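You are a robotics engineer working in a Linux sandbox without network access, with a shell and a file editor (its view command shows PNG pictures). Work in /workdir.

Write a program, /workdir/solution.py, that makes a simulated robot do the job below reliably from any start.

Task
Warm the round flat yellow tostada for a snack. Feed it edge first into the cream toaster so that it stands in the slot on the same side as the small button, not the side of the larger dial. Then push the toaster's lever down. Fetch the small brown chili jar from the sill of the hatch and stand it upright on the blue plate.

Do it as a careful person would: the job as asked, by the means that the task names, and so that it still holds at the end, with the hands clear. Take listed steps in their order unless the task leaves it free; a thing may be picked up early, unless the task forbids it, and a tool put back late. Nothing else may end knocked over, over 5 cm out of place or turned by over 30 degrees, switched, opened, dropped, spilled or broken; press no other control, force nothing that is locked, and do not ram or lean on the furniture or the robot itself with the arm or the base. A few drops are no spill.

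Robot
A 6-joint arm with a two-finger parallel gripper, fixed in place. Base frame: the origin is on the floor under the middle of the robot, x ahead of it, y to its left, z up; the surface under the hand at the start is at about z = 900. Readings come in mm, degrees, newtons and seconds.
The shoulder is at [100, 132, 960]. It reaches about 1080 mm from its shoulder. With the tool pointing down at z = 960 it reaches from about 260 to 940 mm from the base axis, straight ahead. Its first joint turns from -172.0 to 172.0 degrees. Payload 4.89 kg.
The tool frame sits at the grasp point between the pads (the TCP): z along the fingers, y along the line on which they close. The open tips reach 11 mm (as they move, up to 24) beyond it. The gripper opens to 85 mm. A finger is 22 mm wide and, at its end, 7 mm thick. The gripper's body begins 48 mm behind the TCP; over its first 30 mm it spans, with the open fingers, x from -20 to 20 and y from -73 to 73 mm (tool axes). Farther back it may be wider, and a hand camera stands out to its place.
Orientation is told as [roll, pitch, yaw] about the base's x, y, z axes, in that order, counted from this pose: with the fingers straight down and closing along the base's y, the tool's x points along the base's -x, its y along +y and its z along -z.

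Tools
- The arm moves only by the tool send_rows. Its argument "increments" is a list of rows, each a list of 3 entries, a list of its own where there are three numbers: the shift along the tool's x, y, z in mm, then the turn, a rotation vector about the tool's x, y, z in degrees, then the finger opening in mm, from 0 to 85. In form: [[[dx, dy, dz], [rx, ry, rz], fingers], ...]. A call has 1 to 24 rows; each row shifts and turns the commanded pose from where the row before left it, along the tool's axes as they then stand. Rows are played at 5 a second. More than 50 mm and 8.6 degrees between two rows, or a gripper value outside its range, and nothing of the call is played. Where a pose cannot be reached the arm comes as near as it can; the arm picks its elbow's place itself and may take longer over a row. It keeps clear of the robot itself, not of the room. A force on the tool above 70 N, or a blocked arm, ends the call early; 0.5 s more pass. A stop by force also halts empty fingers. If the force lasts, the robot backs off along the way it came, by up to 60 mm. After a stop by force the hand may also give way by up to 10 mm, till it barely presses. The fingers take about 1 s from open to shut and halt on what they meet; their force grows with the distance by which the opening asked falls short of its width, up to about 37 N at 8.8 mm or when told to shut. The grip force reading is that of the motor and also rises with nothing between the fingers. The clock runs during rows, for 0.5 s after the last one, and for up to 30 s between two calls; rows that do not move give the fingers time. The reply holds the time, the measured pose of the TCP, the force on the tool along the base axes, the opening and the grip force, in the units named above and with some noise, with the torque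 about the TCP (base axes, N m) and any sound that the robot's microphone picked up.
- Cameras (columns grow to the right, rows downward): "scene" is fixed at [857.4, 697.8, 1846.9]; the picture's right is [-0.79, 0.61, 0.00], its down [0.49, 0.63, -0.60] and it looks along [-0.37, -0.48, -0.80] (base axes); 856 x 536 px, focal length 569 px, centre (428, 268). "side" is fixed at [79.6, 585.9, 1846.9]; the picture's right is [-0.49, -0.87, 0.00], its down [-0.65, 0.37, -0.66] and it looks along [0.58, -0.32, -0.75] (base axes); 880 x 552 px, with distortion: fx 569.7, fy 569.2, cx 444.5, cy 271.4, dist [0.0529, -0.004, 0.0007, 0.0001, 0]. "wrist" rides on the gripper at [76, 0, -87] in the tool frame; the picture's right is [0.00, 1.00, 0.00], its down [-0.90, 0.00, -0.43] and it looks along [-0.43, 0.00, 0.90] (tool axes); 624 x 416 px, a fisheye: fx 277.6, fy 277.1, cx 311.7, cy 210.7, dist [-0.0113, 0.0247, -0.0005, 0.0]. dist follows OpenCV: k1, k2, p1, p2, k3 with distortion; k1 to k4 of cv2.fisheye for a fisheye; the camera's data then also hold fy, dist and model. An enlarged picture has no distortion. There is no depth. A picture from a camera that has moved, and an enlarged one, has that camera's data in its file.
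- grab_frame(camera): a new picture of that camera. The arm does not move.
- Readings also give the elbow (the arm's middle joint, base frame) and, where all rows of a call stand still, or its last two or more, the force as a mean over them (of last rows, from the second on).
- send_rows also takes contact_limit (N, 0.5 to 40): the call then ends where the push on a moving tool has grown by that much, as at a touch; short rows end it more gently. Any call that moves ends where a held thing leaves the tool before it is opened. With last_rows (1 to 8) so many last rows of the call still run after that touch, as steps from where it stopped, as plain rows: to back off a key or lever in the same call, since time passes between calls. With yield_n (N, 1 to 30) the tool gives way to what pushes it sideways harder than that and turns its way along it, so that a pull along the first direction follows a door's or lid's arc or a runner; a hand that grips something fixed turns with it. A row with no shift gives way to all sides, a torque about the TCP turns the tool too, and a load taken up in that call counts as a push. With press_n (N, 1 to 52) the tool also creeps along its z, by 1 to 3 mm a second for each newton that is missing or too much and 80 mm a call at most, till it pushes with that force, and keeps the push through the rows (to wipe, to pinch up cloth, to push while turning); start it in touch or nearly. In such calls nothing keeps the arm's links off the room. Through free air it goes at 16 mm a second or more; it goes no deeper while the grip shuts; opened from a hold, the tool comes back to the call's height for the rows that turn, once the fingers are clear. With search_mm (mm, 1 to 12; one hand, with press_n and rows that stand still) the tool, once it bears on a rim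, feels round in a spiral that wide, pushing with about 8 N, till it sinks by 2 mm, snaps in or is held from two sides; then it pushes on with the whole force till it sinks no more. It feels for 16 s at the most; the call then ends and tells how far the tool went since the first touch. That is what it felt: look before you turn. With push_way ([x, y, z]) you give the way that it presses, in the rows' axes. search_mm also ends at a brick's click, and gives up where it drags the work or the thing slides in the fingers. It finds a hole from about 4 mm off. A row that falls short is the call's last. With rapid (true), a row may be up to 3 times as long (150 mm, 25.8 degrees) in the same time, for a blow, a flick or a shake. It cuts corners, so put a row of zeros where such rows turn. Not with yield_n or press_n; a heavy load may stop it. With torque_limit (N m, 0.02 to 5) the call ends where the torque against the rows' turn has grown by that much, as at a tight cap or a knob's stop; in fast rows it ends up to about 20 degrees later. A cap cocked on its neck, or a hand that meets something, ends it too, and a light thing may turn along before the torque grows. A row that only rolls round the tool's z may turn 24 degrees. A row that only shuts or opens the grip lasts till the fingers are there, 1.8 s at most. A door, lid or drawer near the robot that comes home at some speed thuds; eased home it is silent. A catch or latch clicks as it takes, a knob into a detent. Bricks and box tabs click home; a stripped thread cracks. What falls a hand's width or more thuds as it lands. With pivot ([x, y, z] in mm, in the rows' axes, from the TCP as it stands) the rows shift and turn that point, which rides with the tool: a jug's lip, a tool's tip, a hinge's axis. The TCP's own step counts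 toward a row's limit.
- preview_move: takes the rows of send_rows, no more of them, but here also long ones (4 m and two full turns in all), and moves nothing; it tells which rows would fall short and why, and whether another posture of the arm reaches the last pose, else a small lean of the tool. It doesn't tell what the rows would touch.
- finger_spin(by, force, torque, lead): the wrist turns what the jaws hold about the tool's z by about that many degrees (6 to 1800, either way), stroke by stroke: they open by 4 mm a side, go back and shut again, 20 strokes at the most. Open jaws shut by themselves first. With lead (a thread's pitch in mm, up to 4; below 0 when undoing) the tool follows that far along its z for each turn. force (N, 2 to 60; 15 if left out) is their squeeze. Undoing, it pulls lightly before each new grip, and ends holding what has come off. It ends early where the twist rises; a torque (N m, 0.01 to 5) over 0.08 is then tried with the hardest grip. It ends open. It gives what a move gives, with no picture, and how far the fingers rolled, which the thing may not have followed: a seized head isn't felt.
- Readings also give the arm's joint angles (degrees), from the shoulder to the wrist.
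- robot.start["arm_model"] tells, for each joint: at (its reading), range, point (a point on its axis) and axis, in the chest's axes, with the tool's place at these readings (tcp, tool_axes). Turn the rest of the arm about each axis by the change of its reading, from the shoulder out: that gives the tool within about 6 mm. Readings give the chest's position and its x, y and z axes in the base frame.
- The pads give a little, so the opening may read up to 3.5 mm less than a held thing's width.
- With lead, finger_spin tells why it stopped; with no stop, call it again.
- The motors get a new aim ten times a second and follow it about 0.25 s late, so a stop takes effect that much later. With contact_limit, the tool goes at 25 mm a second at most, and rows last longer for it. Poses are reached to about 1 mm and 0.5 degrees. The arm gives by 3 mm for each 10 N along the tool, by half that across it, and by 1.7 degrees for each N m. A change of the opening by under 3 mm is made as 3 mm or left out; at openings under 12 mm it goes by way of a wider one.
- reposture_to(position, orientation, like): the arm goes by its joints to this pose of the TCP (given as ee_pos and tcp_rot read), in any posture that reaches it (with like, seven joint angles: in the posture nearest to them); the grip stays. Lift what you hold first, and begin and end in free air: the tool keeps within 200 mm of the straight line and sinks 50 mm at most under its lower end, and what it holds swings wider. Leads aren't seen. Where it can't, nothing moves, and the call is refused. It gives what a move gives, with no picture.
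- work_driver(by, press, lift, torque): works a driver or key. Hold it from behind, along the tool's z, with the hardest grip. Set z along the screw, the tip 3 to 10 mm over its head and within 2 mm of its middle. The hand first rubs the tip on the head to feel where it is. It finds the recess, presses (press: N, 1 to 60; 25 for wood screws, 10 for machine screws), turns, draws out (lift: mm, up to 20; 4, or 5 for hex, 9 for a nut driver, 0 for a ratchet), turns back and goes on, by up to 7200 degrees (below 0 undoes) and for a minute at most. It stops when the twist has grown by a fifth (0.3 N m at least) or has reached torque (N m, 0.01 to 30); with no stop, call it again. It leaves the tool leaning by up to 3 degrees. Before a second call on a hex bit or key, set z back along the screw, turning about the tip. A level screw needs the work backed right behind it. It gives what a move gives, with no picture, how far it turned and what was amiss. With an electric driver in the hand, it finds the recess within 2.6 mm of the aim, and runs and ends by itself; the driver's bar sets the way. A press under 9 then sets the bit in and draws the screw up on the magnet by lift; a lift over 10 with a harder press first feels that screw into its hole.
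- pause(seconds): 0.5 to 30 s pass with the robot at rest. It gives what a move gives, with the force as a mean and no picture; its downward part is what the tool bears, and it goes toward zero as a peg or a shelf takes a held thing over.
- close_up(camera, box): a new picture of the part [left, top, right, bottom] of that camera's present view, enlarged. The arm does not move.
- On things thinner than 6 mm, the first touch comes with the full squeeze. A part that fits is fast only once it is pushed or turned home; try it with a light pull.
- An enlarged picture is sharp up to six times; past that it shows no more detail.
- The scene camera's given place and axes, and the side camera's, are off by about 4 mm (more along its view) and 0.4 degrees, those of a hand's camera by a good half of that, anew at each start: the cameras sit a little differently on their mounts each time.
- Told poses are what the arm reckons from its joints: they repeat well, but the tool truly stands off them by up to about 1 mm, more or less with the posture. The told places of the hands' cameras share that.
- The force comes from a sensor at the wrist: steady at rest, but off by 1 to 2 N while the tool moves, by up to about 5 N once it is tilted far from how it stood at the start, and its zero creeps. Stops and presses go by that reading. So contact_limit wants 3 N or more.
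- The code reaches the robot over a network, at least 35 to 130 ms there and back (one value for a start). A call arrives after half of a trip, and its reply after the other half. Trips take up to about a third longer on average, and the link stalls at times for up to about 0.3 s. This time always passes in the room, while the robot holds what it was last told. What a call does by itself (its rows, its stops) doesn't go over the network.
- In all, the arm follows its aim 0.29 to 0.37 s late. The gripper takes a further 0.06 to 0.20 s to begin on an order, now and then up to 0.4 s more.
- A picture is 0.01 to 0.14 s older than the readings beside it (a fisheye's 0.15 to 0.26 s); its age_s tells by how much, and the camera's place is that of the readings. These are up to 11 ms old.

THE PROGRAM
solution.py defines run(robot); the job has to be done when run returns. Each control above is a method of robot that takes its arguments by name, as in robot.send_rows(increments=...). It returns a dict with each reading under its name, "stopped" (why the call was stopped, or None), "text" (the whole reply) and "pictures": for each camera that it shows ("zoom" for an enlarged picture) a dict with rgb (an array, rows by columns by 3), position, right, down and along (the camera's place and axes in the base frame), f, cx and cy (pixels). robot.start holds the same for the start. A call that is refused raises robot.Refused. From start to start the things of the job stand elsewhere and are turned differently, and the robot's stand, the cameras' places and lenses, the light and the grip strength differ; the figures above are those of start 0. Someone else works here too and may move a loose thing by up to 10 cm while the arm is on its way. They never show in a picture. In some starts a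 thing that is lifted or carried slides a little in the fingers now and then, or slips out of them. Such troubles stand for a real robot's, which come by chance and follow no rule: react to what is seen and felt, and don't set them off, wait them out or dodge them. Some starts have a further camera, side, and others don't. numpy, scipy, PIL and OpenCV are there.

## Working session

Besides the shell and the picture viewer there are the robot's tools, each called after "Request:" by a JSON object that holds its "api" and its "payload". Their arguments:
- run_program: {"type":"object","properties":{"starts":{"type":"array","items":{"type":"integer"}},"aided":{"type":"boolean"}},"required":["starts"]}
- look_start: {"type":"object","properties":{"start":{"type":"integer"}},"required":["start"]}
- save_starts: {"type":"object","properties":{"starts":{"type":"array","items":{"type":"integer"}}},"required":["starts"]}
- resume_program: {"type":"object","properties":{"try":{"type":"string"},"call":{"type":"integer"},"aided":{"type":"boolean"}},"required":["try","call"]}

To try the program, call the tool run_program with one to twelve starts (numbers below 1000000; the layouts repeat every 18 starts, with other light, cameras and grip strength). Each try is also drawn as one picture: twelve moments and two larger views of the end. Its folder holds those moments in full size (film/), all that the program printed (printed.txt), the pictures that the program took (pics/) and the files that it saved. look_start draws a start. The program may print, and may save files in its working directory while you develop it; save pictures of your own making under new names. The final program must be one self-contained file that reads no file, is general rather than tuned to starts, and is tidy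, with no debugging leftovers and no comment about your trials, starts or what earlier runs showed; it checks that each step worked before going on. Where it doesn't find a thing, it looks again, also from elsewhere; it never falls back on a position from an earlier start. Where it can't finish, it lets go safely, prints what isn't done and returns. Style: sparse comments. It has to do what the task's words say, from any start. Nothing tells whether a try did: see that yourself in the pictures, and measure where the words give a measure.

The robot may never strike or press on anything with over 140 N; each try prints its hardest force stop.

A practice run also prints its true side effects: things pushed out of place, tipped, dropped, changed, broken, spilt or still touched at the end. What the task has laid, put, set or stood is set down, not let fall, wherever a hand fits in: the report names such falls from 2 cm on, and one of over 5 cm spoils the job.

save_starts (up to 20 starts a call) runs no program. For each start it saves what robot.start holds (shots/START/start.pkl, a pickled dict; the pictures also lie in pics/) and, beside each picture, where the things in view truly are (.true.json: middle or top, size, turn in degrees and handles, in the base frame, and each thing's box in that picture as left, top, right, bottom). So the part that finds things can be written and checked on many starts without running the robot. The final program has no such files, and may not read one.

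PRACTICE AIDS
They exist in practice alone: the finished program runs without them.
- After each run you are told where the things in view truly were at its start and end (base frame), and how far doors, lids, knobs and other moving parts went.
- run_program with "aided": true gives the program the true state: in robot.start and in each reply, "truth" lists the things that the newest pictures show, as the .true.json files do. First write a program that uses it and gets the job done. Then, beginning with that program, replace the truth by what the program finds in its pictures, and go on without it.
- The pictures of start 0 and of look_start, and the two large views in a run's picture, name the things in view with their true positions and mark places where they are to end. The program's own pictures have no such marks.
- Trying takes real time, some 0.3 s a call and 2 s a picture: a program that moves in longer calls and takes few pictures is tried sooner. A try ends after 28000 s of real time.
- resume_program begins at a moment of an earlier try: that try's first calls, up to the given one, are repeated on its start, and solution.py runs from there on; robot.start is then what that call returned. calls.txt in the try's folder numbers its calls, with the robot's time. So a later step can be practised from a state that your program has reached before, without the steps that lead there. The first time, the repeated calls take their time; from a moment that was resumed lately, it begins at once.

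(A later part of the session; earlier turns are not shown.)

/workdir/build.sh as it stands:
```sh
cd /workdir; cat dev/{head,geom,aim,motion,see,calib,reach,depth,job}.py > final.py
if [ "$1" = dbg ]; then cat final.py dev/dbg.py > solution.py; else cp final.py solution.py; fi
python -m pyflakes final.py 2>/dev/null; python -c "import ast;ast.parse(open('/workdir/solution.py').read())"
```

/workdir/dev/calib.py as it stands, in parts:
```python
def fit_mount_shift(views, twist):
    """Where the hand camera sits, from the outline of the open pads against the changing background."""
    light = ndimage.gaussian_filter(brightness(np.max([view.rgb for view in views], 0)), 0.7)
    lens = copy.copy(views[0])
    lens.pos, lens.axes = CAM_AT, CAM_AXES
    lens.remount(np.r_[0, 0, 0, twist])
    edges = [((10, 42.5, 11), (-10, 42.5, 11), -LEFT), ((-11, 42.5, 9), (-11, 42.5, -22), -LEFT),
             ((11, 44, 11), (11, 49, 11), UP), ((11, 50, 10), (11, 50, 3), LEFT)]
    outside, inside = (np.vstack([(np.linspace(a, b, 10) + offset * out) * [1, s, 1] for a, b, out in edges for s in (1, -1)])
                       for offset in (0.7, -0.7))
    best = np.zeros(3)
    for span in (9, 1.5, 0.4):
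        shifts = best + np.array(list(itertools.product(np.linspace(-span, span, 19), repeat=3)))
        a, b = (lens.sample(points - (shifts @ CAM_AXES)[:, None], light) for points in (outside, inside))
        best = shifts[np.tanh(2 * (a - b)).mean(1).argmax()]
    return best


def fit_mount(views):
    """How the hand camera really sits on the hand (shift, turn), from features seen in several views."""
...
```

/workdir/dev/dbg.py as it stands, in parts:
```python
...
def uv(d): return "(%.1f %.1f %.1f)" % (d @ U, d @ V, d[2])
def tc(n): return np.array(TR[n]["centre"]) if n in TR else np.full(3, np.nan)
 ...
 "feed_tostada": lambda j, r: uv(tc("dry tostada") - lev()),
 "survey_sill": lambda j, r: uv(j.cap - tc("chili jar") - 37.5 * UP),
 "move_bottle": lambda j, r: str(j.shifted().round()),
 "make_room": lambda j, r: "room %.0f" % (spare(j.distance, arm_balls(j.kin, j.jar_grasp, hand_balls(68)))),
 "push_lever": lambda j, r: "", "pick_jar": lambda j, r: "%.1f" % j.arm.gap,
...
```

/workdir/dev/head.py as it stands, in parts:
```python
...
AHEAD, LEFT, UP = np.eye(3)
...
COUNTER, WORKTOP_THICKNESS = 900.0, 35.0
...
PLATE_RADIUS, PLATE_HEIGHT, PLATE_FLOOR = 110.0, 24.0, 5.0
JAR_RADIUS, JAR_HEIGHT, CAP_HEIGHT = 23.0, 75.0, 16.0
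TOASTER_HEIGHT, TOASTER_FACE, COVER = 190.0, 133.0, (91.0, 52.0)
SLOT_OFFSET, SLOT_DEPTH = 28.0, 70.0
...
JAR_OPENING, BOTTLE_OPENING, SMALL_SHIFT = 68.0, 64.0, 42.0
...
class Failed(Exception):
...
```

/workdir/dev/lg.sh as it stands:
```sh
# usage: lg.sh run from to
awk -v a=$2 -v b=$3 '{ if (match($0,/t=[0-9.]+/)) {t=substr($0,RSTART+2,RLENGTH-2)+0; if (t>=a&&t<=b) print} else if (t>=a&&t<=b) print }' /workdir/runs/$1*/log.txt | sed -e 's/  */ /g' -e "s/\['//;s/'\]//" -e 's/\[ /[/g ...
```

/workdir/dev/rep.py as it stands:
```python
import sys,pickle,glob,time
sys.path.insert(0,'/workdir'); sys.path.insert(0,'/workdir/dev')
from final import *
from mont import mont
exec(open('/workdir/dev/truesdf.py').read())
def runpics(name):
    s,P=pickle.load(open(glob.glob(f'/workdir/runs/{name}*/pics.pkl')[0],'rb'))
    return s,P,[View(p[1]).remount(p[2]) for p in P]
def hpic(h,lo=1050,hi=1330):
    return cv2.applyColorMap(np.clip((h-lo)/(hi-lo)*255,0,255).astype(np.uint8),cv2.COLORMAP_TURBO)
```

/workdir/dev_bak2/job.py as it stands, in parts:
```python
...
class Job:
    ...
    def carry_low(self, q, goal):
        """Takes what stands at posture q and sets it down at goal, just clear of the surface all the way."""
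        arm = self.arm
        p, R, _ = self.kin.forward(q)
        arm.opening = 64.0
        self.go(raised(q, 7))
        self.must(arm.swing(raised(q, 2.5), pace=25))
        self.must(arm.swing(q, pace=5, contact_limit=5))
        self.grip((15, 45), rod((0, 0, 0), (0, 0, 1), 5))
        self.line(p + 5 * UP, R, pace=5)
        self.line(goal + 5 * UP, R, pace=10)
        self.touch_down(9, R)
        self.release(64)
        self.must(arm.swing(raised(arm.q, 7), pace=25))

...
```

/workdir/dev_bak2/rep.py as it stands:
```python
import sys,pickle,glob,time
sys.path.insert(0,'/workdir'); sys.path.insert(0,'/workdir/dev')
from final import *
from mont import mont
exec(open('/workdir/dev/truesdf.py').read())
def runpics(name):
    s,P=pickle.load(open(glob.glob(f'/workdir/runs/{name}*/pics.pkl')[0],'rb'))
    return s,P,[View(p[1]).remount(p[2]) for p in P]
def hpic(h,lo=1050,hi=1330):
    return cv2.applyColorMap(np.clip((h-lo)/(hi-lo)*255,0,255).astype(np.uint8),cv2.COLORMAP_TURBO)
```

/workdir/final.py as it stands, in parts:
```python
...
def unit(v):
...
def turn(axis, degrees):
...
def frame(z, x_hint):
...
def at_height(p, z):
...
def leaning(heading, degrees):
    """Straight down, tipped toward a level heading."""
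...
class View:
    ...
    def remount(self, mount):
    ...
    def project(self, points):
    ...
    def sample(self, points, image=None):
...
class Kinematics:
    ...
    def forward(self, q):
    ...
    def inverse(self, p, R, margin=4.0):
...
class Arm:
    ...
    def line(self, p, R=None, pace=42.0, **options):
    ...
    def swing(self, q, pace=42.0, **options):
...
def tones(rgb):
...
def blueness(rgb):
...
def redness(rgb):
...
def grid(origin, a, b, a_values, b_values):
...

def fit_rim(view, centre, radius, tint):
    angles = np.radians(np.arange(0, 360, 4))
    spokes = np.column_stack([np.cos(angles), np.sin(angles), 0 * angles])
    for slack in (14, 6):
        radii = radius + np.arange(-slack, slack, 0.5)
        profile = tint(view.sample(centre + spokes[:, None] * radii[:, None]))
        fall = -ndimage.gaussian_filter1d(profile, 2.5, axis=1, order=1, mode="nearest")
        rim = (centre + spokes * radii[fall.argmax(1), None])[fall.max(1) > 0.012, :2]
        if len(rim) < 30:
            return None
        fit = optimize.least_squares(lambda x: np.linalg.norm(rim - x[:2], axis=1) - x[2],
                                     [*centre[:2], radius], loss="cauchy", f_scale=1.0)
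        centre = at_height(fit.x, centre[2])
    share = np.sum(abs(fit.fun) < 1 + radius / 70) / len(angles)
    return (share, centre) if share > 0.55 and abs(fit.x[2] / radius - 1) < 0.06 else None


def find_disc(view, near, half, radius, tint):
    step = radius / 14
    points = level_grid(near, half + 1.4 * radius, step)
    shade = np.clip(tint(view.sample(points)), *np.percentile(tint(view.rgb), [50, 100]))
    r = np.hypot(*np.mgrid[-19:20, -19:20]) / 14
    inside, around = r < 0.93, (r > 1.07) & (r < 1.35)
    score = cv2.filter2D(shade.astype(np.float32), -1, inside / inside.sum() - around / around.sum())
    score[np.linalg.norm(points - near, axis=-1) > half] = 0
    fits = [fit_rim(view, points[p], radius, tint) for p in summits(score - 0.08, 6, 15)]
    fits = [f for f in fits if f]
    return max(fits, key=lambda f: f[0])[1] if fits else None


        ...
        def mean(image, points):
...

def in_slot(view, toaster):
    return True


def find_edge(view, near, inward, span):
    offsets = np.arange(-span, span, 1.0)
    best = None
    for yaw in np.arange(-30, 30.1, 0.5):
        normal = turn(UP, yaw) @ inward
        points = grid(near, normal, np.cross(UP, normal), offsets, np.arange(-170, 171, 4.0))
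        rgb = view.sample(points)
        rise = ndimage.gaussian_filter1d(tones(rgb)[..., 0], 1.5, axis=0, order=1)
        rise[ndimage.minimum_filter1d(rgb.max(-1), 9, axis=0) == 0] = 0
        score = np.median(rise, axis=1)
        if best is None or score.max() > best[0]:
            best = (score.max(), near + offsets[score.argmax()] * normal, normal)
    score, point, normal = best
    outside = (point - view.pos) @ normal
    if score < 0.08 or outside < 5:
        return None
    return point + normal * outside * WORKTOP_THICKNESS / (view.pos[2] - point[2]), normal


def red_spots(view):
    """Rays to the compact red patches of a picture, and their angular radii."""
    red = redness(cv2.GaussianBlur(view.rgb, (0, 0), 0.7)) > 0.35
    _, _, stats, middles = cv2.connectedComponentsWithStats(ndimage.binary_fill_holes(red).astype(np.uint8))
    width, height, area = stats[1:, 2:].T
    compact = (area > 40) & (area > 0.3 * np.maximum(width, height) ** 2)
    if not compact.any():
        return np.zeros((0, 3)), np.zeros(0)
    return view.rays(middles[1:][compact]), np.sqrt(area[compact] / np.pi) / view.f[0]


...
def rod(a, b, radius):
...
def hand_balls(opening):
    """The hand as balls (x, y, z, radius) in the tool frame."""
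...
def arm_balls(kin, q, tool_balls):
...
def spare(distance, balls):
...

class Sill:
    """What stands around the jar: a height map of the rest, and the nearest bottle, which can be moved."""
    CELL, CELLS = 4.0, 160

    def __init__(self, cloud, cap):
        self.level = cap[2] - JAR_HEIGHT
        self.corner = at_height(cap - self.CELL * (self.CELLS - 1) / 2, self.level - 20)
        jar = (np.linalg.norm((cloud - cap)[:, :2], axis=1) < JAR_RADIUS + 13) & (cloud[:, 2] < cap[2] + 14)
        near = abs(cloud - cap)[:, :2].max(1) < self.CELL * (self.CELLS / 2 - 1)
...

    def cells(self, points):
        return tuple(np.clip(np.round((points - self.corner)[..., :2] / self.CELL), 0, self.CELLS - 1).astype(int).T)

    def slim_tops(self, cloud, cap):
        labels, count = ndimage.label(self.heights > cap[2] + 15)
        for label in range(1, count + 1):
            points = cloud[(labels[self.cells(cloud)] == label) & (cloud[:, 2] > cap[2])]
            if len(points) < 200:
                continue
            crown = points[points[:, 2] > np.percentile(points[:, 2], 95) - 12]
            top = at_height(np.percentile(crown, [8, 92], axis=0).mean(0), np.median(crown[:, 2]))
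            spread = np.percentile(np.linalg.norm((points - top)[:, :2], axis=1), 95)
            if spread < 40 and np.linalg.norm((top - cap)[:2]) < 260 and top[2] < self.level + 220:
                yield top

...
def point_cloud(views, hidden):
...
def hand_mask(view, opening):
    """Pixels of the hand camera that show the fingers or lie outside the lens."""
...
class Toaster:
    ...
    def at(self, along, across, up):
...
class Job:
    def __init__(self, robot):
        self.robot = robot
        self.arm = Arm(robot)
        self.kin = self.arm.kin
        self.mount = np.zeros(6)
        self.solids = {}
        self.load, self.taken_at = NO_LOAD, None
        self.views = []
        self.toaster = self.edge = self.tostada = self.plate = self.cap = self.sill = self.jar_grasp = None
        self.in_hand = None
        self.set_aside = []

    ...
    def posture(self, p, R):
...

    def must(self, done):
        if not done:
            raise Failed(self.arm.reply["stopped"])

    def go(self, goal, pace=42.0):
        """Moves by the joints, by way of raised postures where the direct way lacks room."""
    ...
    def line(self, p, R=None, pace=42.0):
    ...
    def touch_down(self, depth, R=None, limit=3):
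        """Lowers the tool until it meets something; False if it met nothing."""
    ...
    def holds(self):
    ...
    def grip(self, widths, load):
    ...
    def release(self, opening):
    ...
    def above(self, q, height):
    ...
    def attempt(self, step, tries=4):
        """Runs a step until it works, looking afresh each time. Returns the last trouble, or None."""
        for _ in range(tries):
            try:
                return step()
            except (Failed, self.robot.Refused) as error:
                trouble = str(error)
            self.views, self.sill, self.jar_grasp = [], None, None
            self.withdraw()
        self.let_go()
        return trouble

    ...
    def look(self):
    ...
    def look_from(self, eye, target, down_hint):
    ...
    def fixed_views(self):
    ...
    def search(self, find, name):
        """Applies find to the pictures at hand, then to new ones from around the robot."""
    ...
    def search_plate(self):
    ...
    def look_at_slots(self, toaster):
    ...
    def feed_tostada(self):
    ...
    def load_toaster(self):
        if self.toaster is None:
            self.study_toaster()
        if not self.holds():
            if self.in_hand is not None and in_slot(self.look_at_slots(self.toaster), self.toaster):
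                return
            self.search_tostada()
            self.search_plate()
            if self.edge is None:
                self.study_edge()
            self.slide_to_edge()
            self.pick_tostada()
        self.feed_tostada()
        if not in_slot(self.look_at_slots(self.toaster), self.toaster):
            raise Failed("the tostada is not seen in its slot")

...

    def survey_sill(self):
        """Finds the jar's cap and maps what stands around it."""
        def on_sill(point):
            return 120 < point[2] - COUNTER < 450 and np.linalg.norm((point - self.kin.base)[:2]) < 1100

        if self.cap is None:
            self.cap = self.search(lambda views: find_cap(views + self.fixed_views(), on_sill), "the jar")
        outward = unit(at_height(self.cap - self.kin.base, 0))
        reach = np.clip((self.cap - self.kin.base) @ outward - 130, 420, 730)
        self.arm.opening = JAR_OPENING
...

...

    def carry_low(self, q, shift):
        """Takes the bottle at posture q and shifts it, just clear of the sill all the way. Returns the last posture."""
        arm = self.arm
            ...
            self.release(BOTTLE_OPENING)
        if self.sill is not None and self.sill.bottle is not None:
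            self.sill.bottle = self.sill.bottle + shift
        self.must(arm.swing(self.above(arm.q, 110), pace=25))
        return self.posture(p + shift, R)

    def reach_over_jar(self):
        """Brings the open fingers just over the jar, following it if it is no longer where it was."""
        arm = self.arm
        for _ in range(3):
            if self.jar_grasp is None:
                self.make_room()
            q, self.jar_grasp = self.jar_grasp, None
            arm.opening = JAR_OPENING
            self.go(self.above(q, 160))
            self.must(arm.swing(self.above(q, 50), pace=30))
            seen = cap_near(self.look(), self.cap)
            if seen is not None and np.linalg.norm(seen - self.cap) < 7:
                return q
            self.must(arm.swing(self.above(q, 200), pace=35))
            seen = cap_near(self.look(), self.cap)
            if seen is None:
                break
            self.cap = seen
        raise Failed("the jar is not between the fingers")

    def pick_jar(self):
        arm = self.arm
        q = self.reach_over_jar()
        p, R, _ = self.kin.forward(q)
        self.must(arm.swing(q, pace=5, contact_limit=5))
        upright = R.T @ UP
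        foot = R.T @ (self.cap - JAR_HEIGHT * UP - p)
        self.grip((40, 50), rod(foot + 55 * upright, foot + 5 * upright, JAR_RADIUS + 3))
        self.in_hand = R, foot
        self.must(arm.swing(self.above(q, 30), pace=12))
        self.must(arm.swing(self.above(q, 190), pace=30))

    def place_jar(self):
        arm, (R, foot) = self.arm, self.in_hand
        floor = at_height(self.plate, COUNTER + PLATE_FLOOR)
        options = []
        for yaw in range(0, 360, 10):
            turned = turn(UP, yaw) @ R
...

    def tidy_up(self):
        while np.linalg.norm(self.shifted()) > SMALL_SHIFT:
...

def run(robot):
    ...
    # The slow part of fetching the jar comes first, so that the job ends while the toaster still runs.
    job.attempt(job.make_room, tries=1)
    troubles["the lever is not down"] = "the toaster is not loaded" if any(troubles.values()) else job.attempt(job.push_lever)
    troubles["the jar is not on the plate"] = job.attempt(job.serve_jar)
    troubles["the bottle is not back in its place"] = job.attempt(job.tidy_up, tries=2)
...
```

View /workdir/m.png

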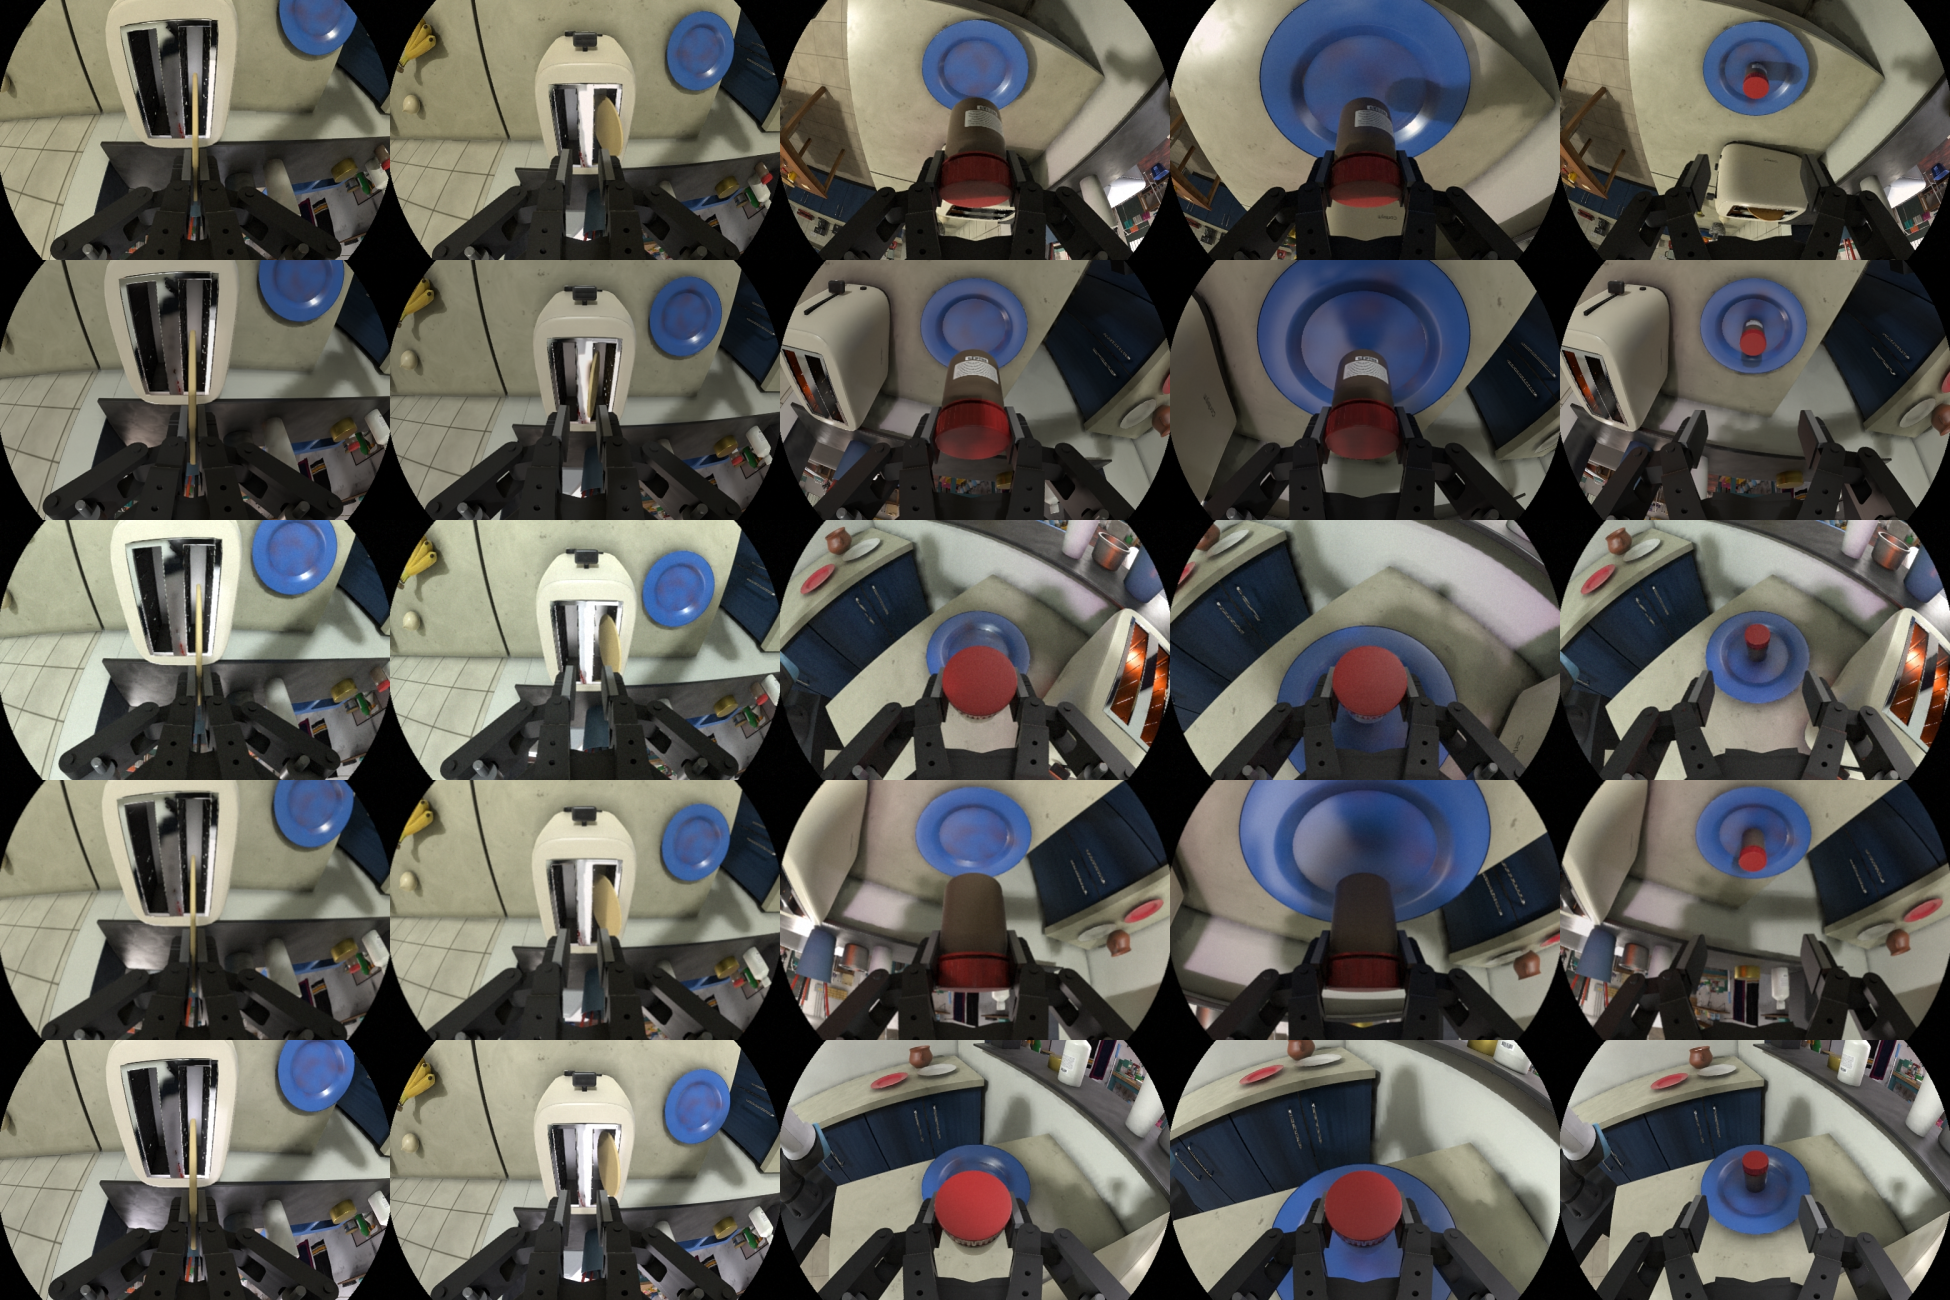

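```bash
cd /workdir; cat > dev/ed.py <<'E'
def sub(path, a, b, count=1):
    s=open(path).read()
    assert a in s, (path, a)
    open(path,'w').write(s.replace(a,b,count))
def between(path, a, b, new):
    s=open(path).read()
    i=s.index(a); j=s.index(b,i) if b else len(s)
    open(path,'w').write(s[:i]+new+s[j:])
J,S,RE,H,D,C,M,G=['/workdir/dev/%s.py'%n for n in ('job','see','reach','head','dbg','calib','motion','geom')]
E
python -c "import scipy;print(scipy.__version__)"
python - <<'E'
exec(open('/workdir/dev/ed.py').read())
sub(H,'23.0, 75.0, 16.0','23.0, 75.0, 17.0')
sub(C,'''[((10, 42.5, 11), (-10, 42.5, 11), -LEFT), ((-11, 42.5, 9), (-11, 42.5, -22), -LEFT),
             ((11, 44, 11), (11, 49, 11), UP), ((11, 50, 10), (11, 50, 3), LEFT)]''','''[((10, 43.1, 11), (-10, 43.1, 11), -LEFT), ((-11, 43.1, 9), (-11, 43.1, -22), -LEFT),
             ((11, 44.5, 11), (11, 49.5, 11), UP), ((11, 50.6, 10), (11, 50.6, 3), LEFT)]''')
sub(S,'def fit_rim(view, centre, radius, tint):','def fit_rim(view, centre, radius, tint, least):')
sub(S,'if len(rim) < 30:','if len(rim) < least * len(angles):')
sub(S,'share > 0.55 and','share > least and')
sub(S,'def find_disc(view, near, half, radius, tint):','def find_disc(view, near, half, radius, tint, least=0.55):\n    """The middle of a level disc of that tint, of whose rim at least the given share shows."""')
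sub(S,'fit_rim(view, points[p], radius, tint)','fit_rim(view, points[p], radius, tint, least)')
between(S,'def in_slot','def find_edge','''def in_slot(view, toaster):
    """Whether a yellow streak runs along the chosen slot and none along the other."""
    def streak(side):
        points = grid(toaster.at(0, side * SLOT_OFFSET, 12), toaster.axis, toaster.side, np.arange(-40.0, 41, 2), np.arange(-20.0, 21))
        return np.median(ndimage.uniform_filter(-blueness(view.sample(points)), (5, 2)).max(1))
    return streak(toaster.slot_side) - streak(-toaster.slot_side)


''')
between(S,'def red_spots',None,'''class Jar:
    """The middle of the jar's cap, and its axis from the foot to the cap."""

    def __init__(self, cap, axis=UP):
        self.cap, self.axis, self.upright = cap, axis, axis[2] > 0.5
        self.top = cap + CAP_HEIGHT / 2 * axis
        self.foot = self.top - JAR_HEIGHT * axis
        self.middle = (self.top + self.foot) / 2
        self.rests_on = self.foot if self.upright else self.middle - JAR_RADIUS * UP

    def cap_rims(self, scale=1.0):
        across = frame(self.axis, np.ones(3))[:, 0]
        ring = JAR_RADIUS * Rotation.from_rotvec(np.outer(range(0, 360, 10), self.axis), degrees=True).apply(across)
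        return self.cap + scale * np.array([ring + s * CAP_HEIGHT / 2 * self.axis for s in (1, -1)])

    def beside(self, points):
        spine = np.linspace(self.cap, self.foot + 10 * self.axis, 5)
        return spatial.distance.cdist(points[:, :2], spine[:, :2]).min(1) - JAR_RADIUS


def outline(pixels):
    """Middle and mean radius of the convex hull."""
    m = cv2.moments(cv2.convexHull(np.float32(pixels).reshape(-1, 2)))
    return np.array([m["m10"], m["m01"]]) / m["m00"], np.sqrt(m["m00"] / np.pi)


def red_spots(view):
    red = redness(cv2.GaussianBlur(view.rgb, (0, 0), 0.7)) > 0.35
    for contour in cv2.findContours(red.astype(np.uint8), cv2.RETR_EXTERNAL, cv2.CHAIN_APPROX_NONE)[0]:
        if cv2.contourArea(contour) > max(30, 0.25 * np.ptp(contour, axis=0).max() ** 2):
            pixel, radius = outline(contour)
            yield pixel, radius + 0.3


def brown_share(view, jar):
    sideways = unit(np.cross(jar.axis, jar.cap - view.pos))
    t = tones(view.sample(grid(jar.foot, jar.axis, sideways, np.arange(4.0, 48, 3), np.arange(-15.0, 16, 3))))
    warm, warmer = t[..., 0] - t[..., 1], t[..., 1] - t[..., 2]
    return np.mean((warm > 0.12) & (warm < 0.7) & (warmer > 0.05) & (warmer < 0.7))


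def crossing(origins, rays):
    across = np.eye(3) - rays[:, :, None] * rays[:, None]
    return np.linalg.solve(across.sum(0), np.einsum("nij,nj->i", across, origins))


def find_cap(views, within):
    """The middle of the jar's cap: where most views agree on a red patch of its size, best above a brown body."""
    spots = [(k, view.pos, view.rays(pixel), radius / view.f[0])
             for k, view in enumerate(views) for pixel, radius in red_spots(view)]
    if len(spots) < 2:
        return None
    owners, origins, rays, sizes = map(np.array, zip(*spots))
    best = (0, None)
    for pair in map(list, itertools.combinations(range(len(spots)), 2)):
        if owners[pair[0]] == owners[pair[1]] or abs(rays[pair[0]] @ rays[pair[1]]) > np.cos(np.radians(8)):
            continue
        point = crossing(origins[pair], rays[pair])
        distance = np.sum((point - origins) * rays, 1)
        miss = np.linalg.norm(origins + distance[:, None] * rays - point, axis=1)
        agree = (miss < 2 + distance / 60) & (abs(sizes * distance / JAR_RADIUS - 0.92) < 0.28)
        if agree[pair].all() and within(point):
            point = crossing(origins[agree], rays[agree])
            score = agree.sum() + 3 * np.mean([brown_share(views[k], Jar(point)) for k in owners[agree]])
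            best = max(best, (score, point), key=lambda b: b[0])
    return best[1]


def pose_jar(views, cloud, cap):
    """Upright or on its side, by how far the surface lies under the cap."""
    heights = cloud[np.linalg.norm((cloud - cap)[:, :2], axis=1) < 110, 2]
    standing, *lying = [Jar(cap)] + [Jar(cap, turn(UP, yaw) @ AHEAD) for yaw in range(0, 360, 5)]
    if 4 * np.sum(abs(heights - standing.rests_on[2]) < 9) > np.sum(abs(heights - lying[0].rests_on[2]) < 9):
        return standing
    fits = [np.mean([brown_share(view, jar) + 2 * np.mean(redness(view.sample(jar.cap_rims(0.9))) > 0.35) for view in views])
            for jar in lying]
    return lying[ndimage.gaussian_filter1d(fits, 2, mode="wrap").argmax()]


def jar_near(view, jar, within):
    """The jar in one close picture, if it is within that distance of its place and at the same height."""
    found = []
    for pixel, radius in red_spots(view):
        ray, distance = view.rays(pixel), JAR_RADIUS * view.f[0] / radius
        for _ in range(3):
            cap = view.pos + distance * ray
            model_pixel, model_radius = outline(view.project(Jar(cap, jar.axis).cap_rims()))
            ray, distance = view.rays(view.project(cap) + pixel - model_pixel), distance * model_radius / radius
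        short = jar.cap[2] - view.pos[2] - distance * ray[2]
        if abs(short) < 7 + 0.07 * distance * abs(ray[2]):
            distance += short * ray[2] / (ray[2] ** 2 + (80 / distance) ** 2)
            found.append(at_height(view.pos + distance * ray, jar.cap[2]))
    cap = min(found, key=lambda cap: np.linalg.norm(cap - jar.cap), default=np.inf)
    return Jar(cap, jar.axis) if np.linalg.norm(cap - jar.cap) < within else None
''')

between(RE,'class Sill:','    def cells(','''class Surroundings:
    """What stands around the jar: the nearest bottle, which can be moved, and a height map of the rest."""
    CELL, CELLS, LAYERS = 4.0, 160, 95

    def __init__(self, cloud, jar):
        self.level = jar.rests_on[2]
        self.corner = at_height(jar.cap - self.CELL * (self.CELLS - 1) / 2, self.level - 20)
        self.layers = self.corner[2] + self.CELL * np.arange(self.LAYERS)
        own = (jar.beside(cloud) < 13) & (cloud[:, 2] < jar.cap[2] + 30)
        near = abs(cloud - jar.cap)[:, :2].max(1) < self.CELL * (self.CELLS / 2 - 1)
        cloud = cloud[near & ~own & (abs(cloud[:, 2] - self.level - 150) < 165)]
        cloud = cloud[spatial.cKDTree(cloud).query(cloud, [12])[0][:, 0] < 7]
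        heights = np.zeros((self.CELLS, self.CELLS))
        np.maximum.at(heights, self.cells(cloud), cloud[:, 2])
        heights = ndimage.median_filter(heights, 3)
        flat = ndimage.binary_opening(abs(heights - self.level) < 12, iterations=2)
        if flat.sum() < 200:
            raise Failed("no surface is seen under the jar")
        self.surface = cv2.fillConvexPoly(np.zeros(flat.shape, np.uint8), cv2.convexHull(np.argwhere(flat)[:, ::-1]), 1)
        # The surface is mapped a little low: fingertips may come close to it.
        bare = self.surface * (self.level - 15)
        self.heights = np.where(heights > self.level + 25, heights, bare)
        self.bottle = min(self.slim_tops(cloud, jar), key=lambda top: np.linalg.norm(top - jar.cap), default=None)
        if self.bottle is not None:
            rings = np.hypot(*np.indices(flat.shape) - np.reshape(self.cells(self.bottle), (2, 1, 1))).round()
            profile = [np.percentile(self.heights[rings == ring], 70) if ring < 11 else 0 for ring in range(40)]
            self.bottle_field = self.signed_distances(np.array(profile))
            self.heights = np.where(rings < 12, bare, self.heights)
        self.field = self.signed_distances(self.heights)

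''')
between(RE,'    def slim_tops',None,'''    def slim_tops(self, cloud, jar):
        labels, count = ndimage.label(self.heights > self.level + 90)
        for label in range(1, count + 1):
            points = cloud[(labels[self.cells(cloud)] == label) & (cloud[:, 2] > self.level + 75)]
            if len(points) < 200:
                continue
            crown = points[points[:, 2] > np.percentile(points[:, 2], 95) - 12]
            top = at_height(np.percentile(crown, [8, 92], axis=0).mean(0), np.median(crown[:, 2]))
            spread = np.percentile(np.linalg.norm((points - top)[:, :2], axis=1), 95)
            if spread < 40 and np.linalg.norm((top - jar.cap)[:2]) < 260 and top[2] < self.level + 220:
                yield top

    def signed_distances(self, heights):
        filled = self.layers <= heights[..., None]
        return (ndimage.distance_transform_edt(~filled) - ndimage.distance_transform_edt(filled)) * self.CELL

    def to_rest(self, points):
        cells = np.moveaxis(points - self.corner, -1, 0) / self.CELL
        return ndimage.map_coordinates(self.field, cells, order=1, cval=200)

    def to_bottle(self, points):
        if self.bottle is None:
            return np.full(points.shape[:-1], 200.0)
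        cells = np.array([np.linalg.norm((points - self.bottle)[..., :2], axis=-1), points[..., 2] - self.corner[2]]) / self.CELL
        return ndimage.map_coordinates(self.bottle_field, cells, order=1, cval=200)

    def distance(self, points):
        return np.minimum(self.to_rest(points), self.to_bottle(points))

    def bottle_shifts(self, jar):
        """Short straight moves that keep the bottle on the sill and off its neighbours."""
        free = ndimage.distance_transform_edt(self.heights <= self.level) * self.CELL
        borne = ndimage.distance_transform_edt(np.pad(self.surface, 1))[1:-1, 1:-1] * self.CELL
        for length, bearing in itertools.product((38, 70, 100, 140), range(0, 360, 15)):
            shift = length * turn(UP, bearing) @ AHEAD
            way = np.linspace(self.bottle, self.bottle + shift, 15)
            gaps = np.minimum(free[self.cells(way)], jar.beside(way))
            if borne[self.cells(way[-1])] >= 32 and gaps.min() >= min(gaps[0] - 1, 40):
                yield shift


def upright_pinches(kin, top, bite, steepest):
    """Level pinches of a standing cylinder that cover so much of its top: pose and handicap."""
    outward = unit(at_height(top - kin.base, 0))
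    for lean, bearing, flip, depth in itertools.product(range(0, steepest + 1, 5), range(-90, 91, 6), (1, -1), (0, 8)):
        heading = turn(UP, bearing) @ outward
        R = frame(leaning(heading, lean), flip * (heading + UP))
        covered = min(9 / max(abs(R[2, 0]), 0.1), (19 - depth) / -R[2, 2])
        yield top - (bite - covered) * UP - depth * R[:, 2], R, 0.08 * lean + 0.2 * depth + 6 * (R[:, 1] @ outward) ** 2


def lying_pinches(jar):
    """Pinches across a jar on its side. Those that lean toward its foot can stand it up at once."""
    for pitch, roll, flip, depth in itertools.product(range(-60, 61, 5), range(-25, 26, 5), (1, -1), (9, 12, 15)):
        R = frame(turn(jar.axis, roll) @ leaning(-jar.axis, pitch), flip * jar.axis)
        at_once = pitch >= (20 if flip > 0 else 35)
        yield jar.middle + 4 * jar.axis - depth * R[:, 2], R, 0.1 * abs(roll) + 0.5 * depth + 6 * (not at_once)


class Pinches:
    """Those pinches that are in reach and stay above a floor, with the space that the arm sweeps on the way."""

    def __init__(self, kin, poses, opening, floor):
        postures, sweeps, handicaps = [], [], []
        for p, R, handicap in poses:
            q = kin.inverse(p, R)
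            if q is None or q[2] < 10 or abs(q[4] - 90) > 65:
                continue
            balls = arm_balls(kin, q, hand_balls(opening))
            shut = hand_balls(opening - 24)
            if min(np.min(balls[:, 2] - balls[:, 3]), np.min(p[2] + shut[:, :3] @ R[2] - shut[:, 3])) < floor:
                continue
            swept = Rotation.from_rotvec(np.outer([0, 2, 5, 9], turn(UP, q[0]) @ -LEFT), degrees=True).as_matrix()
            centres = kin.base + (balls[:, :3] - kin.base) @ swept.swapaxes(1, 2)
            postures.append(q)
            sweeps.append(np.column_stack([centres.reshape(-1, 3), np.tile(balls[:, 3], 4)]))
            handicaps.append(handicap + 0.3 * max(22 - q[2], 0) + abs(q[5]) / 200)
        if not postures:
            raise Failed("it is out of reach")
        self.postures, self.balls, self.handicaps = np.array(postures), np.array(sweeps, np.float32), np.array(handicaps)

    def best(self, room):
        k = np.argmax(np.minimum(room, 22) - self.handicaps)
        return self.postures[k], room[k]
''')

sub(J,'self.plate = self.cap = self.sill = self.jar_grasp = None','self.plate = None\n        self.jar = self.around = self.jar_grasp = None')
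sub(J,'self.views, self.sill, self.jar_grasp = [], None, None','self.views, self.jar_grasp = [], None')
sub(J,'''            self.feed_tostada''' if False else '''        self.feed_tostada()
''','''        self.feed_tostada()
        self.arm.opening = 85.0
''')
sub(J,'and in_slot(self.look_at_slots(self.toaster), self.toaster):','and in_slot(self.look_at_slots(self.toaster), self.toaster) > 0.1:')
between(J,'    def survey_sill','    def carry_low','''    def look_down_on(self, point, out=0, across=0):
        outward = unit(at_height(point - self.kin.base, 0))
        reach = np.clip((point - self.kin.base) @ outward - 130, 420, 730) + out
        eye = at_height(self.kin.base + reach * outward + across * np.cross(UP, outward), point[2] + 380)
        self.arm.opening = JAR_OPENING
        return self.look_from(eye, eye + 0.2 * outward - UP, turn(UP, -32) @ -outward)

    def survey(self):
        """Finds the jar and maps what stands around it."""
        lowest = COUNTER + (10 if "sill" in self.solids else 120)

        def in_reach(point):
            return lowest < point[2] < COUNTER + 450 and np.linalg.norm((point - self.kin.base)[:2]) < 1100

        near = self.jar.cap if self.jar else self.search(lambda views: find_cap(views + self.fixed_views(), in_reach), "the jar")
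        self.jar = self.around = None
        views = [self.look_down_on(near, *offset) for offset in ((-70, -50), (0, -80), (0, 0), (0, 80), (-70, 50))]
        cap = find_cap(views, lambda point: np.linalg.norm(point - near) < 200)
        if cap is None:
            raise Failed("the jar is not seen from above")
        cloud = point_cloud(views, hand_mask(views[0], JAR_OPENING))
        self.jar = pose_jar(views, cloud, cap)
        self.around = Surroundings(cloud, self.jar)
        self.solids["sill" if cap[2] > COUNTER + 120 else "things on the counter"] = self.around.distance

    def locate_jar(self):
        """One look from above will do while the jar is still standing within the map."""
        seen = self.around and self.jar.upright and jar_near(self.look_down_on(self.jar.cap), self.jar, 140)
        if seen:
            self.jar = seen
        else:
            self.survey()

    def shifted(self):
        return sum((shift for _, shift in self.set_aside), np.zeros(3))

    def make_room(self):
        """Plans the jar's grasp; a bottle that stands in its way is set aside first."""
        jar, around = self.jar, self.around
        poses = upright_pinches(self.kin, jar.top, 34, 70) if jar.upright else lying_pinches(jar)
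        pinches = Pinches(self.kin, poses, JAR_OPENING, around.level + (25 if jar.upright else 3))
        rest = spare(around.to_rest, pinches.balls)

        def best_after(shift):
            return pinches.best(np.minimum(rest, spare(around.to_bottle, pinches.balls - [*shift, 0])))

        q, room = best_after(np.zeros(3))
        while room < 8 and around.bottle is not None and len(self.set_aside) < 4:
            options = []
            for shift in around.bottle_shifts(jar):
                gained = best_after(shift)[1]
                far = np.linalg.norm(self.shifted() + shift) > SMALL_SHIFT
                if gained > room + 4:
                    options.append((min(gained, 14) + gained / 50 - 5 * far - np.linalg.norm(shift) / 50, shift))
            if not self.move_bottle([shift for _, shift in sorted(options, key=lambda option: -option[0])]):
                break
            q, room = best_after(np.zeros(3))
        if room < -6:
            self.around = None
            raise Failed("there is no room for the hand at the jar")
        self.jar_grasp = q

    def move_bottle(self, shifts):
        """Moves the bottle by the first of these shifts that the arm can make. False if there is none."""
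        around, top = self.around, self.around.bottle
        pinches = Pinches(self.kin, upright_pinches(self.kin, top, 22, 35), BOTTLE_OPENING, top[2] - 38)
        here = spare(around.to_rest, pinches.balls)
        poses = [self.kin.forward(q)[:2] for q in pinches.postures]
        for shift in shifts:
            room = np.minimum(here, spare(around.to_rest, pinches.balls + [*shift, 0]))
            for k in np.argsort(pinches.handicaps - np.minimum(room, 22)):
                p, R = poses[k]
                if room[k] > 5 and all(self.in_reach(p + 6 * UP + way, R) for way in (0, shift)):
                    self.carry_low(pinches.postures[k], shift)
                    self.set_aside.append((self.posture(p + shift, R), shift))
                    around.bottle = top + shift
                    return True
        return False

''')
sub(J,'''    def must(self''','''    def in_reach(self, p, R):
        q = self.kin.inverse(p, R)
        return q is not None and q[2] > 10

    def must(self''')
sub(J,'''def in_reach(point):''','''def plausible(point):''')
sub(J,'self.fixed_views(), in_reach)','self.fixed_views(), plausible)')
sub(J,' all the way. Returns the last posture."""',' all the way."""')
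between(J,'''        if self.sill is not None and self.sill.bottle''','    def tidy_up','''        self.must(arm.swing(self.above(arm.q, 110), pace=25))

    def prepare_jar(self):
        self.locate_jar()
        self.make_room()

    def reach_over_jar(self):
        """Brings the open fingers just over the jar, following it if it is no longer where it was."""
        arm = self.arm
        for _ in range(3):
            if self.jar_grasp is None:
                self.prepare_jar()
            q, self.jar_grasp = self.jar_grasp, None
            arm.opening = JAR_OPENING
            self.go(self.above(q, 160))
            self.must(arm.swing(self.above(q, 50), pace=30))
            seen = jar_near(self.look(), self.jar, 14)
            if seen:
                p, R, _ = self.kin.forward(q)
                p, self.jar = p + seen.cap - self.jar.cap, seen
                return self.posture(p, R) if self.in_reach(p, R) else q
            self.must(arm.swing(self.above(q, 160), pace=35))
        raise Failed("the jar is not between the fingers")

    def pick_jar(self):
        arm = self.arm
        q = self.reach_over_jar()
        self.must(arm.swing(self.above(q, 42), pace=8, contact_limit=5))
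        if not arm.swing(q, pace=5, contact_limit=5):
            self.around = None
            raise Failed("the hand meets something beside the jar")
        jar, p, R = self.jar, arm.p, arm.R
        self.grip((40, 50), rod(R.T @ (jar.cap - p), R.T @ (jar.foot + 5 * jar.axis - p), JAR_RADIUS + 3))
        self.in_hand = jar, p, R
        if self.in_reach(p + 70 * UP, R):
            self.line(p + 70 * UP, R, pace=8)
        else:
            self.must(arm.swing(self.above(q, 70), pace=8))
        self.must(arm.swing(self.above(arm.q, 120), pace=30))

    def over_plate(self):
        """Plans the set-down: upright, or lying for a new grasp if the hand cannot stand it up."""
        jar, p, held = self.in_hand
        stood = Rotation.align_vectors([UP], [jar.axis])[0].as_matrix() @ held
        for R, underside in ((stood, held.T @ (jar.foot - p)), (held, held.T @ (jar.rests_on - p))):
            options = []
            for yaw in range(0, 360, 10):
                turned = turn(UP, yaw) @ R
                down = at_height(self.plate, COUNTER + PLATE_FLOOR) - turned @ underside
                postures = [self.kin.inverse(down + offset, turned) for offset in (0, 40 * UP, 60 * UP - 170 * turned[:, 2])]
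                if all(q is not None and abs(q[4] - 90) < 55 and q[2] < 140 for q in postures):
                    balls = arm_balls(self.kin, postures[0], hand_balls(JAR_OPENING))
                    beyond = balls[np.linalg.norm((balls[:, :3] - self.plate)[:, :2], axis=1) > 60]
                    if spare(self.distance, beyond) > 0:
                        options.append((abs(postures[2] - self.arm.q).max() - 5 * min(spare(self.distance, beyond), 20),
                                        postures[2], turned))
            if options:
                return *min(options, key=lambda option: option[0])[1:], underside
        raise Failed("the plate is out of reach")

    def plate_seen(self):
        plate = find_disc(self.look(), self.plate, 150, PLATE_RADIUS, blueness, least=0.25)
        moved = plate is None or np.linalg.norm(plate - self.plate) > 15
        self.plate = plate
        return plate is not None and not moved

    def place_jar(self):
        arm = self.arm
        for _ in range(4):
            if self.plate is None:
                self.search_plate()
            q, R, underside = self.over_plate()
            self.go(q, pace=35)
            if self.plate_seen():
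                self.line(at_height(self.plate, COUNTER + PLATE_FLOOR + 45) - R @ underside, R, pace=30)
                if self.plate_seen():
                    break
                self.line(arm.p + 100 * UP, R, pace=30)
            self.views = []
        else:
            raise Failed("the plate is not under the jar")
        self.must(self.touch_down(58, R) or "the plate is not felt")
        self.release(JAR_OPENING)
        self.jar, self.around = Jar(at_height(self.plate, COUNTER + PLATE_FLOOR + JAR_HEIGHT - CAP_HEIGHT / 2)), None
        self.line(arm.p + 50 * UP - 30 * R[:, 2], R, pace=20)
        self.go(q)

    def serve_jar(self):
        if not self.holds():
            if self.jar_grasp is None:
                self.locate_jar()
                if self.plate is not None and self.jar.upright and np.linalg.norm(self.jar.foot - self.plate) < 45:
                    return
                self.make_room()
            self.pick_jar()
        self.place_jar()
        if not jar_near(self.look(), self.jar, 30):
            raise Failed("the jar is not seen standing on the plate")

''')
sub(J,'''        self.must(self.touch_down(58, R) or "the plate is not felt")
''','''        if not self.touch_down(58, R):
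            raise Failed("the plate is not felt")
''')
sub(J,'job.attempt(job.make_room, tries=1)','job.attempt(job.prepare_jar, tries=2)')
sub(J,'job.attempt(job.serve_jar)','job.attempt(job.serve_jar, tries=7)')
sub(D,'''"survey_sill": lambda j, r: uv(j.cap - tc("chili jar") - 37.5 * UP),''','''"survey": lambda j, r: uv(j.jar.middle - tc("chili jar")) + ("" if j.jar.upright else " lying %s" % j.jar.axis.round(2)),''')
sub(D,'''(spare(j.distance, arm_balls''','''(spare(j.around.distance, arm_balls''')
E
bash build.sh dbg
cat > /tmp/a.py <<'E'
exec(open('/workdir/dev/rep.py').read())
for n in range(36,45):
    s,P,Vs=runpics(f'014_start{n}')
    m=fit_mount([View(s['pictures']['wrist'])]+[View(p[1]) for p in P[:6]])
    Vs=[View(p[1]).remount(m) for p in P]
    idx=[i for i,p in enumerate(P) if p[0][-1:]==['survey_sill'] and P[min(i+1,len(P)-1)][0][-1:]!=['survey_sill']][0]-4
    c=at_height(P[idx+4][5]['chili jar']['centre'],1136)
    cap=find_cap(Vs[idx:idx+5],lambda p:np.linalg.norm(p-c)<50)
    o=' %s'%(cap-c).round(1)
    for i,p in enumerate(P):
        if p[0][-1:]==['pick_jar'] and len(o)<70:
            t=at_height(p[5]['chili jar']['centre'],cap[2]); r=jar_near(Vs[i],Jar(t),140)
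            o+=' None' if r is None else ' %s'%(r.cap-t)[:2].round(1)
    pl=[i for i,p in enumerate(P) if p[0][-1:]==['place_jar']][-3:]
    o+=' | plate'
    for i in pl[:2]:
        t=at_height(P[i][5]['lunch plate']['centre'],924); r=find_disc(Vs[i],t+[60,-50,0],150,110,blueness,.25); o+=' None' if r is None else ' %.0f'%np.linalg.norm(r-t)
    if pl:
        t=at_height(P[pl[2]][5]['chili jar']['centre'],971.5); r=jar_near(Vs[pl[2]],Jar(t),30); o+=' None' if r is None else ' jar %.0f'%np.linalg.norm(r.cap-t)
    lev=np.array(P[7][5]['toaster lever']['handles'][0]); T=Toaster(lev+148.5*U+27*UP,U); T.slot_side=1
    f=[i for i,p in enumerate(P) if p[0][-1:]==['feed_tostada']][-1]
    print(n,o,'slot %.2f %.2f'%(in_slot(Vs[6],T),in_slot(Vs[f+1],T)))
s,P,Vs=runpics('014_start39')
m=fit_mount([View(s['pictures']['wrist'])]+[View(p[1]) for p in P[:6]])
for a in (36,41):
    vs=[View(p[1]).remount(m) for p in P[a:a+5]]
    cap=find_cap(vs,lambda p:np.linalg.norm(p-[560,802,1136])<200); cl=point_cloud(vs,hand_mask(vs[0],68)); j=pose_jar(vs,cl,cap)
    print(j.middle,j.axis,P[a+4][5]['chili jar'])
E
python /tmp/a.py
```

```text
1.16.1
36  [-0.4 -0.2  0.6] [-2.6 -4.3] [-2.2 -3. ] [-3.1 -2.2] [-3.3 -3. ] | plate 4 5 jar 4 slot -0.07 0.41
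37  [1.3 0.5 1.7] [-1.5 -3.7] | plate 2 3 jar 2 slot 0.15 0.34
38  [-0.9  0.4  0.3] [-2.3  0.7] | plate 1 1 jar 1 slot -0.02 0.35
39  [-0.5  0.7  1.8] [ 0.1 -5.2] [-0.5 -2.1] [-1.7  1.7] [-1.9  2. ] [ 0.3 -5.2] | plate slot 0.01 0.34
40  [0.4 0.1 1.9] [-1.8 -2.3] | plate 2 2 jar 2 slot -0.04 0.37
41  [ 1.5  2.9 -1.3] [-0.4 -2.2] [0.8 0.2] [-0.6 -2. ] | plate 3 4 jar 2 slot -0.01 0.36
42  [ 0.6 -0.7  0.6] [-0.2 -3.7] | plate 3 4 jar 3 slot 0.07 0.36
43  [-0.6  2.1 -2.1] [ 1.4 -5.4] [ 0.4 -0.4] [ 1.5 -5.5] [-1.9  7.4] [ 1.6 -5.5] | plate 1 3 jar 1 slot -0.03 0.38
44  [0.4 3.4 0.9] [-3.1 -0.3] | plate 1 2 jar 2 slot -0.08 0.36
[ 562.18994691  725.28645386 1095.07371275] [ 0.17364818 -0.98480775  0.        ] {'name': 'chili jar', 'centre': [563.0, 723.0, 1093.0], 'size': [46.0, 46.0, 75.0], 'yaw': 12.0, 'tilt': 89, 'foot_top_z': [1067.0, 1118.0]}
[ 559.59355049  723.3300106  1100.28677979] [ 0.25881905 -0.96592583  0.        ] {'name': 'chili jar', 'centre': [563.0, 723.0, 1093.0], 'size': [46.0, 46.0, 75.0], 'yaw': 12.0, 'tilt': 89, 'foot_top_z': [1067.0, 1118.0]}
```

```bash
cd /workdir; cat > /tmp/a.py <<'E'
exec(open('/workdir/dev/rep.py').read())
for n in range(36,45):
    s,P,Vs=runpics(f'014_start{n}')
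    f=[i for i,p in enumerate(P) if p[0][-1:]==['feed_tostada']][-1]
    p,R,T=P[f][3:6]
    o=str((R.T@(T['dry tostada']['centre']-p)).round())
    for i in [i for i,p in enumerate(P) if p[0][-1:]==['place_jar']][-3:-1]:
        p,R,T=P[i][3:6]; o+=' jar %s tilt %d'%((T['chili jar']['centre']-p).round(),T['chili jar']['tilt'])
    print(n,o)
E
python /tmp/a.py; bash dev/lg.sh 014_start41 108 116 1;  bash dev/lg.sh 014_start43 400 420 2
```

```text
36 [ 3.  0. 56.] jar [ -1.   1. -25.] tilt 1 jar [ -0.   1. -26.] tilt 1
37 [ 2.  0. 51.] jar [ -1.  -2. -30.] tilt 0 jar [ -1.  -2. -29.] tilt 0
38 [10. -0. 64.] jar [  0.   7. -22.] tilt 1 jar [  0.   7. -21.] tilt 1
39 [-3. -1. 55.]
40 [-1.  0. 53.] jar [ -0.   1. -26.] tilt 1 jar [ -0.   1. -25.] tilt 1
41 [-0.  0. 49.] jar [  0.   1. -19.] tilt 0 jar [  0.   2. -20.] tilt 0
42 [-2.  1. 49.] jar [  1.   1. -22.] tilt 0 jar [  1.   1. -23.] tilt 0
43 [-1. -0. 49.] jar [ -3.   7. -20.] tilt 5 jar [ -3.   6. -19.] tilt 5
44 [-1. -1. 49.] jar [  0.  -1. -23.] tilt 1 jar [  0.  -1. -23.] tilt 1
 feed_tostada t=108.1 p=[838.6 57.2 1173 ] F=[1.6 0.2 -1.2] gap=2.8/33 [852 71 1128]/90 
 feed_tostada t=112.7 p=[838.5 57.8 1123.8] F=[0.5 0.5 -1.1] gap=2.8/34 [852 71 1079]/90 
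 feed_tostada t=114.1 p=[838.5 57.8 1123.9] F=[0.7 0.7 -0.7] gap=19.9/0 [854 80 1077]/95 
 place_jar t=402.8 p=[665.9 141.8 1091.9] F=[1.2 0.2 -2.7] gap=44.8/37 [663 149 1072]/5 
 place_jar t=403.7 p=[666 142.2 1091.7] F=[1 0.5 -2.4] gap=44.8/37 [663 149 1072]/5 
 place_jar t=406.1 p=[602.9 278.8 995.8] F=[1.4 0 -2.4] gap=44.8/37 [600 285 976]/5 
 place_jar t=407.0 p=[602.9 278.8 995.4] F=[1.3 -0.1 -2.5] gap=44.8/37 [600 285 976]/5 
 place_jar t=410.6 p=[602.6 278.5 963.2] F=[1.6 0 -0.8] gap=44.8/37 stopped in row 14: the force on the tool changed by [600 285 944]/5 
 place_jar t=412.0 p=[602.6 278.5 963.2] F=[1.2 0.1 -1.6] gap=68.8/0 [598 288 942]/0 
 place_jar t=413.9 p=[614.9 254.3 1025.9] F=[1.3 0.4 -1.8] gap=68.8/0 [598 288 942]/0 
 place_jar t=415.4 p=[599.9 254.8 1097.8] F=[1.2 -0.1 -1.6] gap=68.8/0 [598 288 942]/0 
 place_jar t=417.3 p=[667.9 143.1 1090.2] F=[1 0.3 -1.4] gap=68.8/0 [598 288 942]/0 
 place_jar t=418.2 p=[667.9 143.1 1090.2] F=[1 0.4 -1.5] gap=68.8/0 [598 288 942]/0 
place_jar@418 (0.7 2.1 30.0)
```

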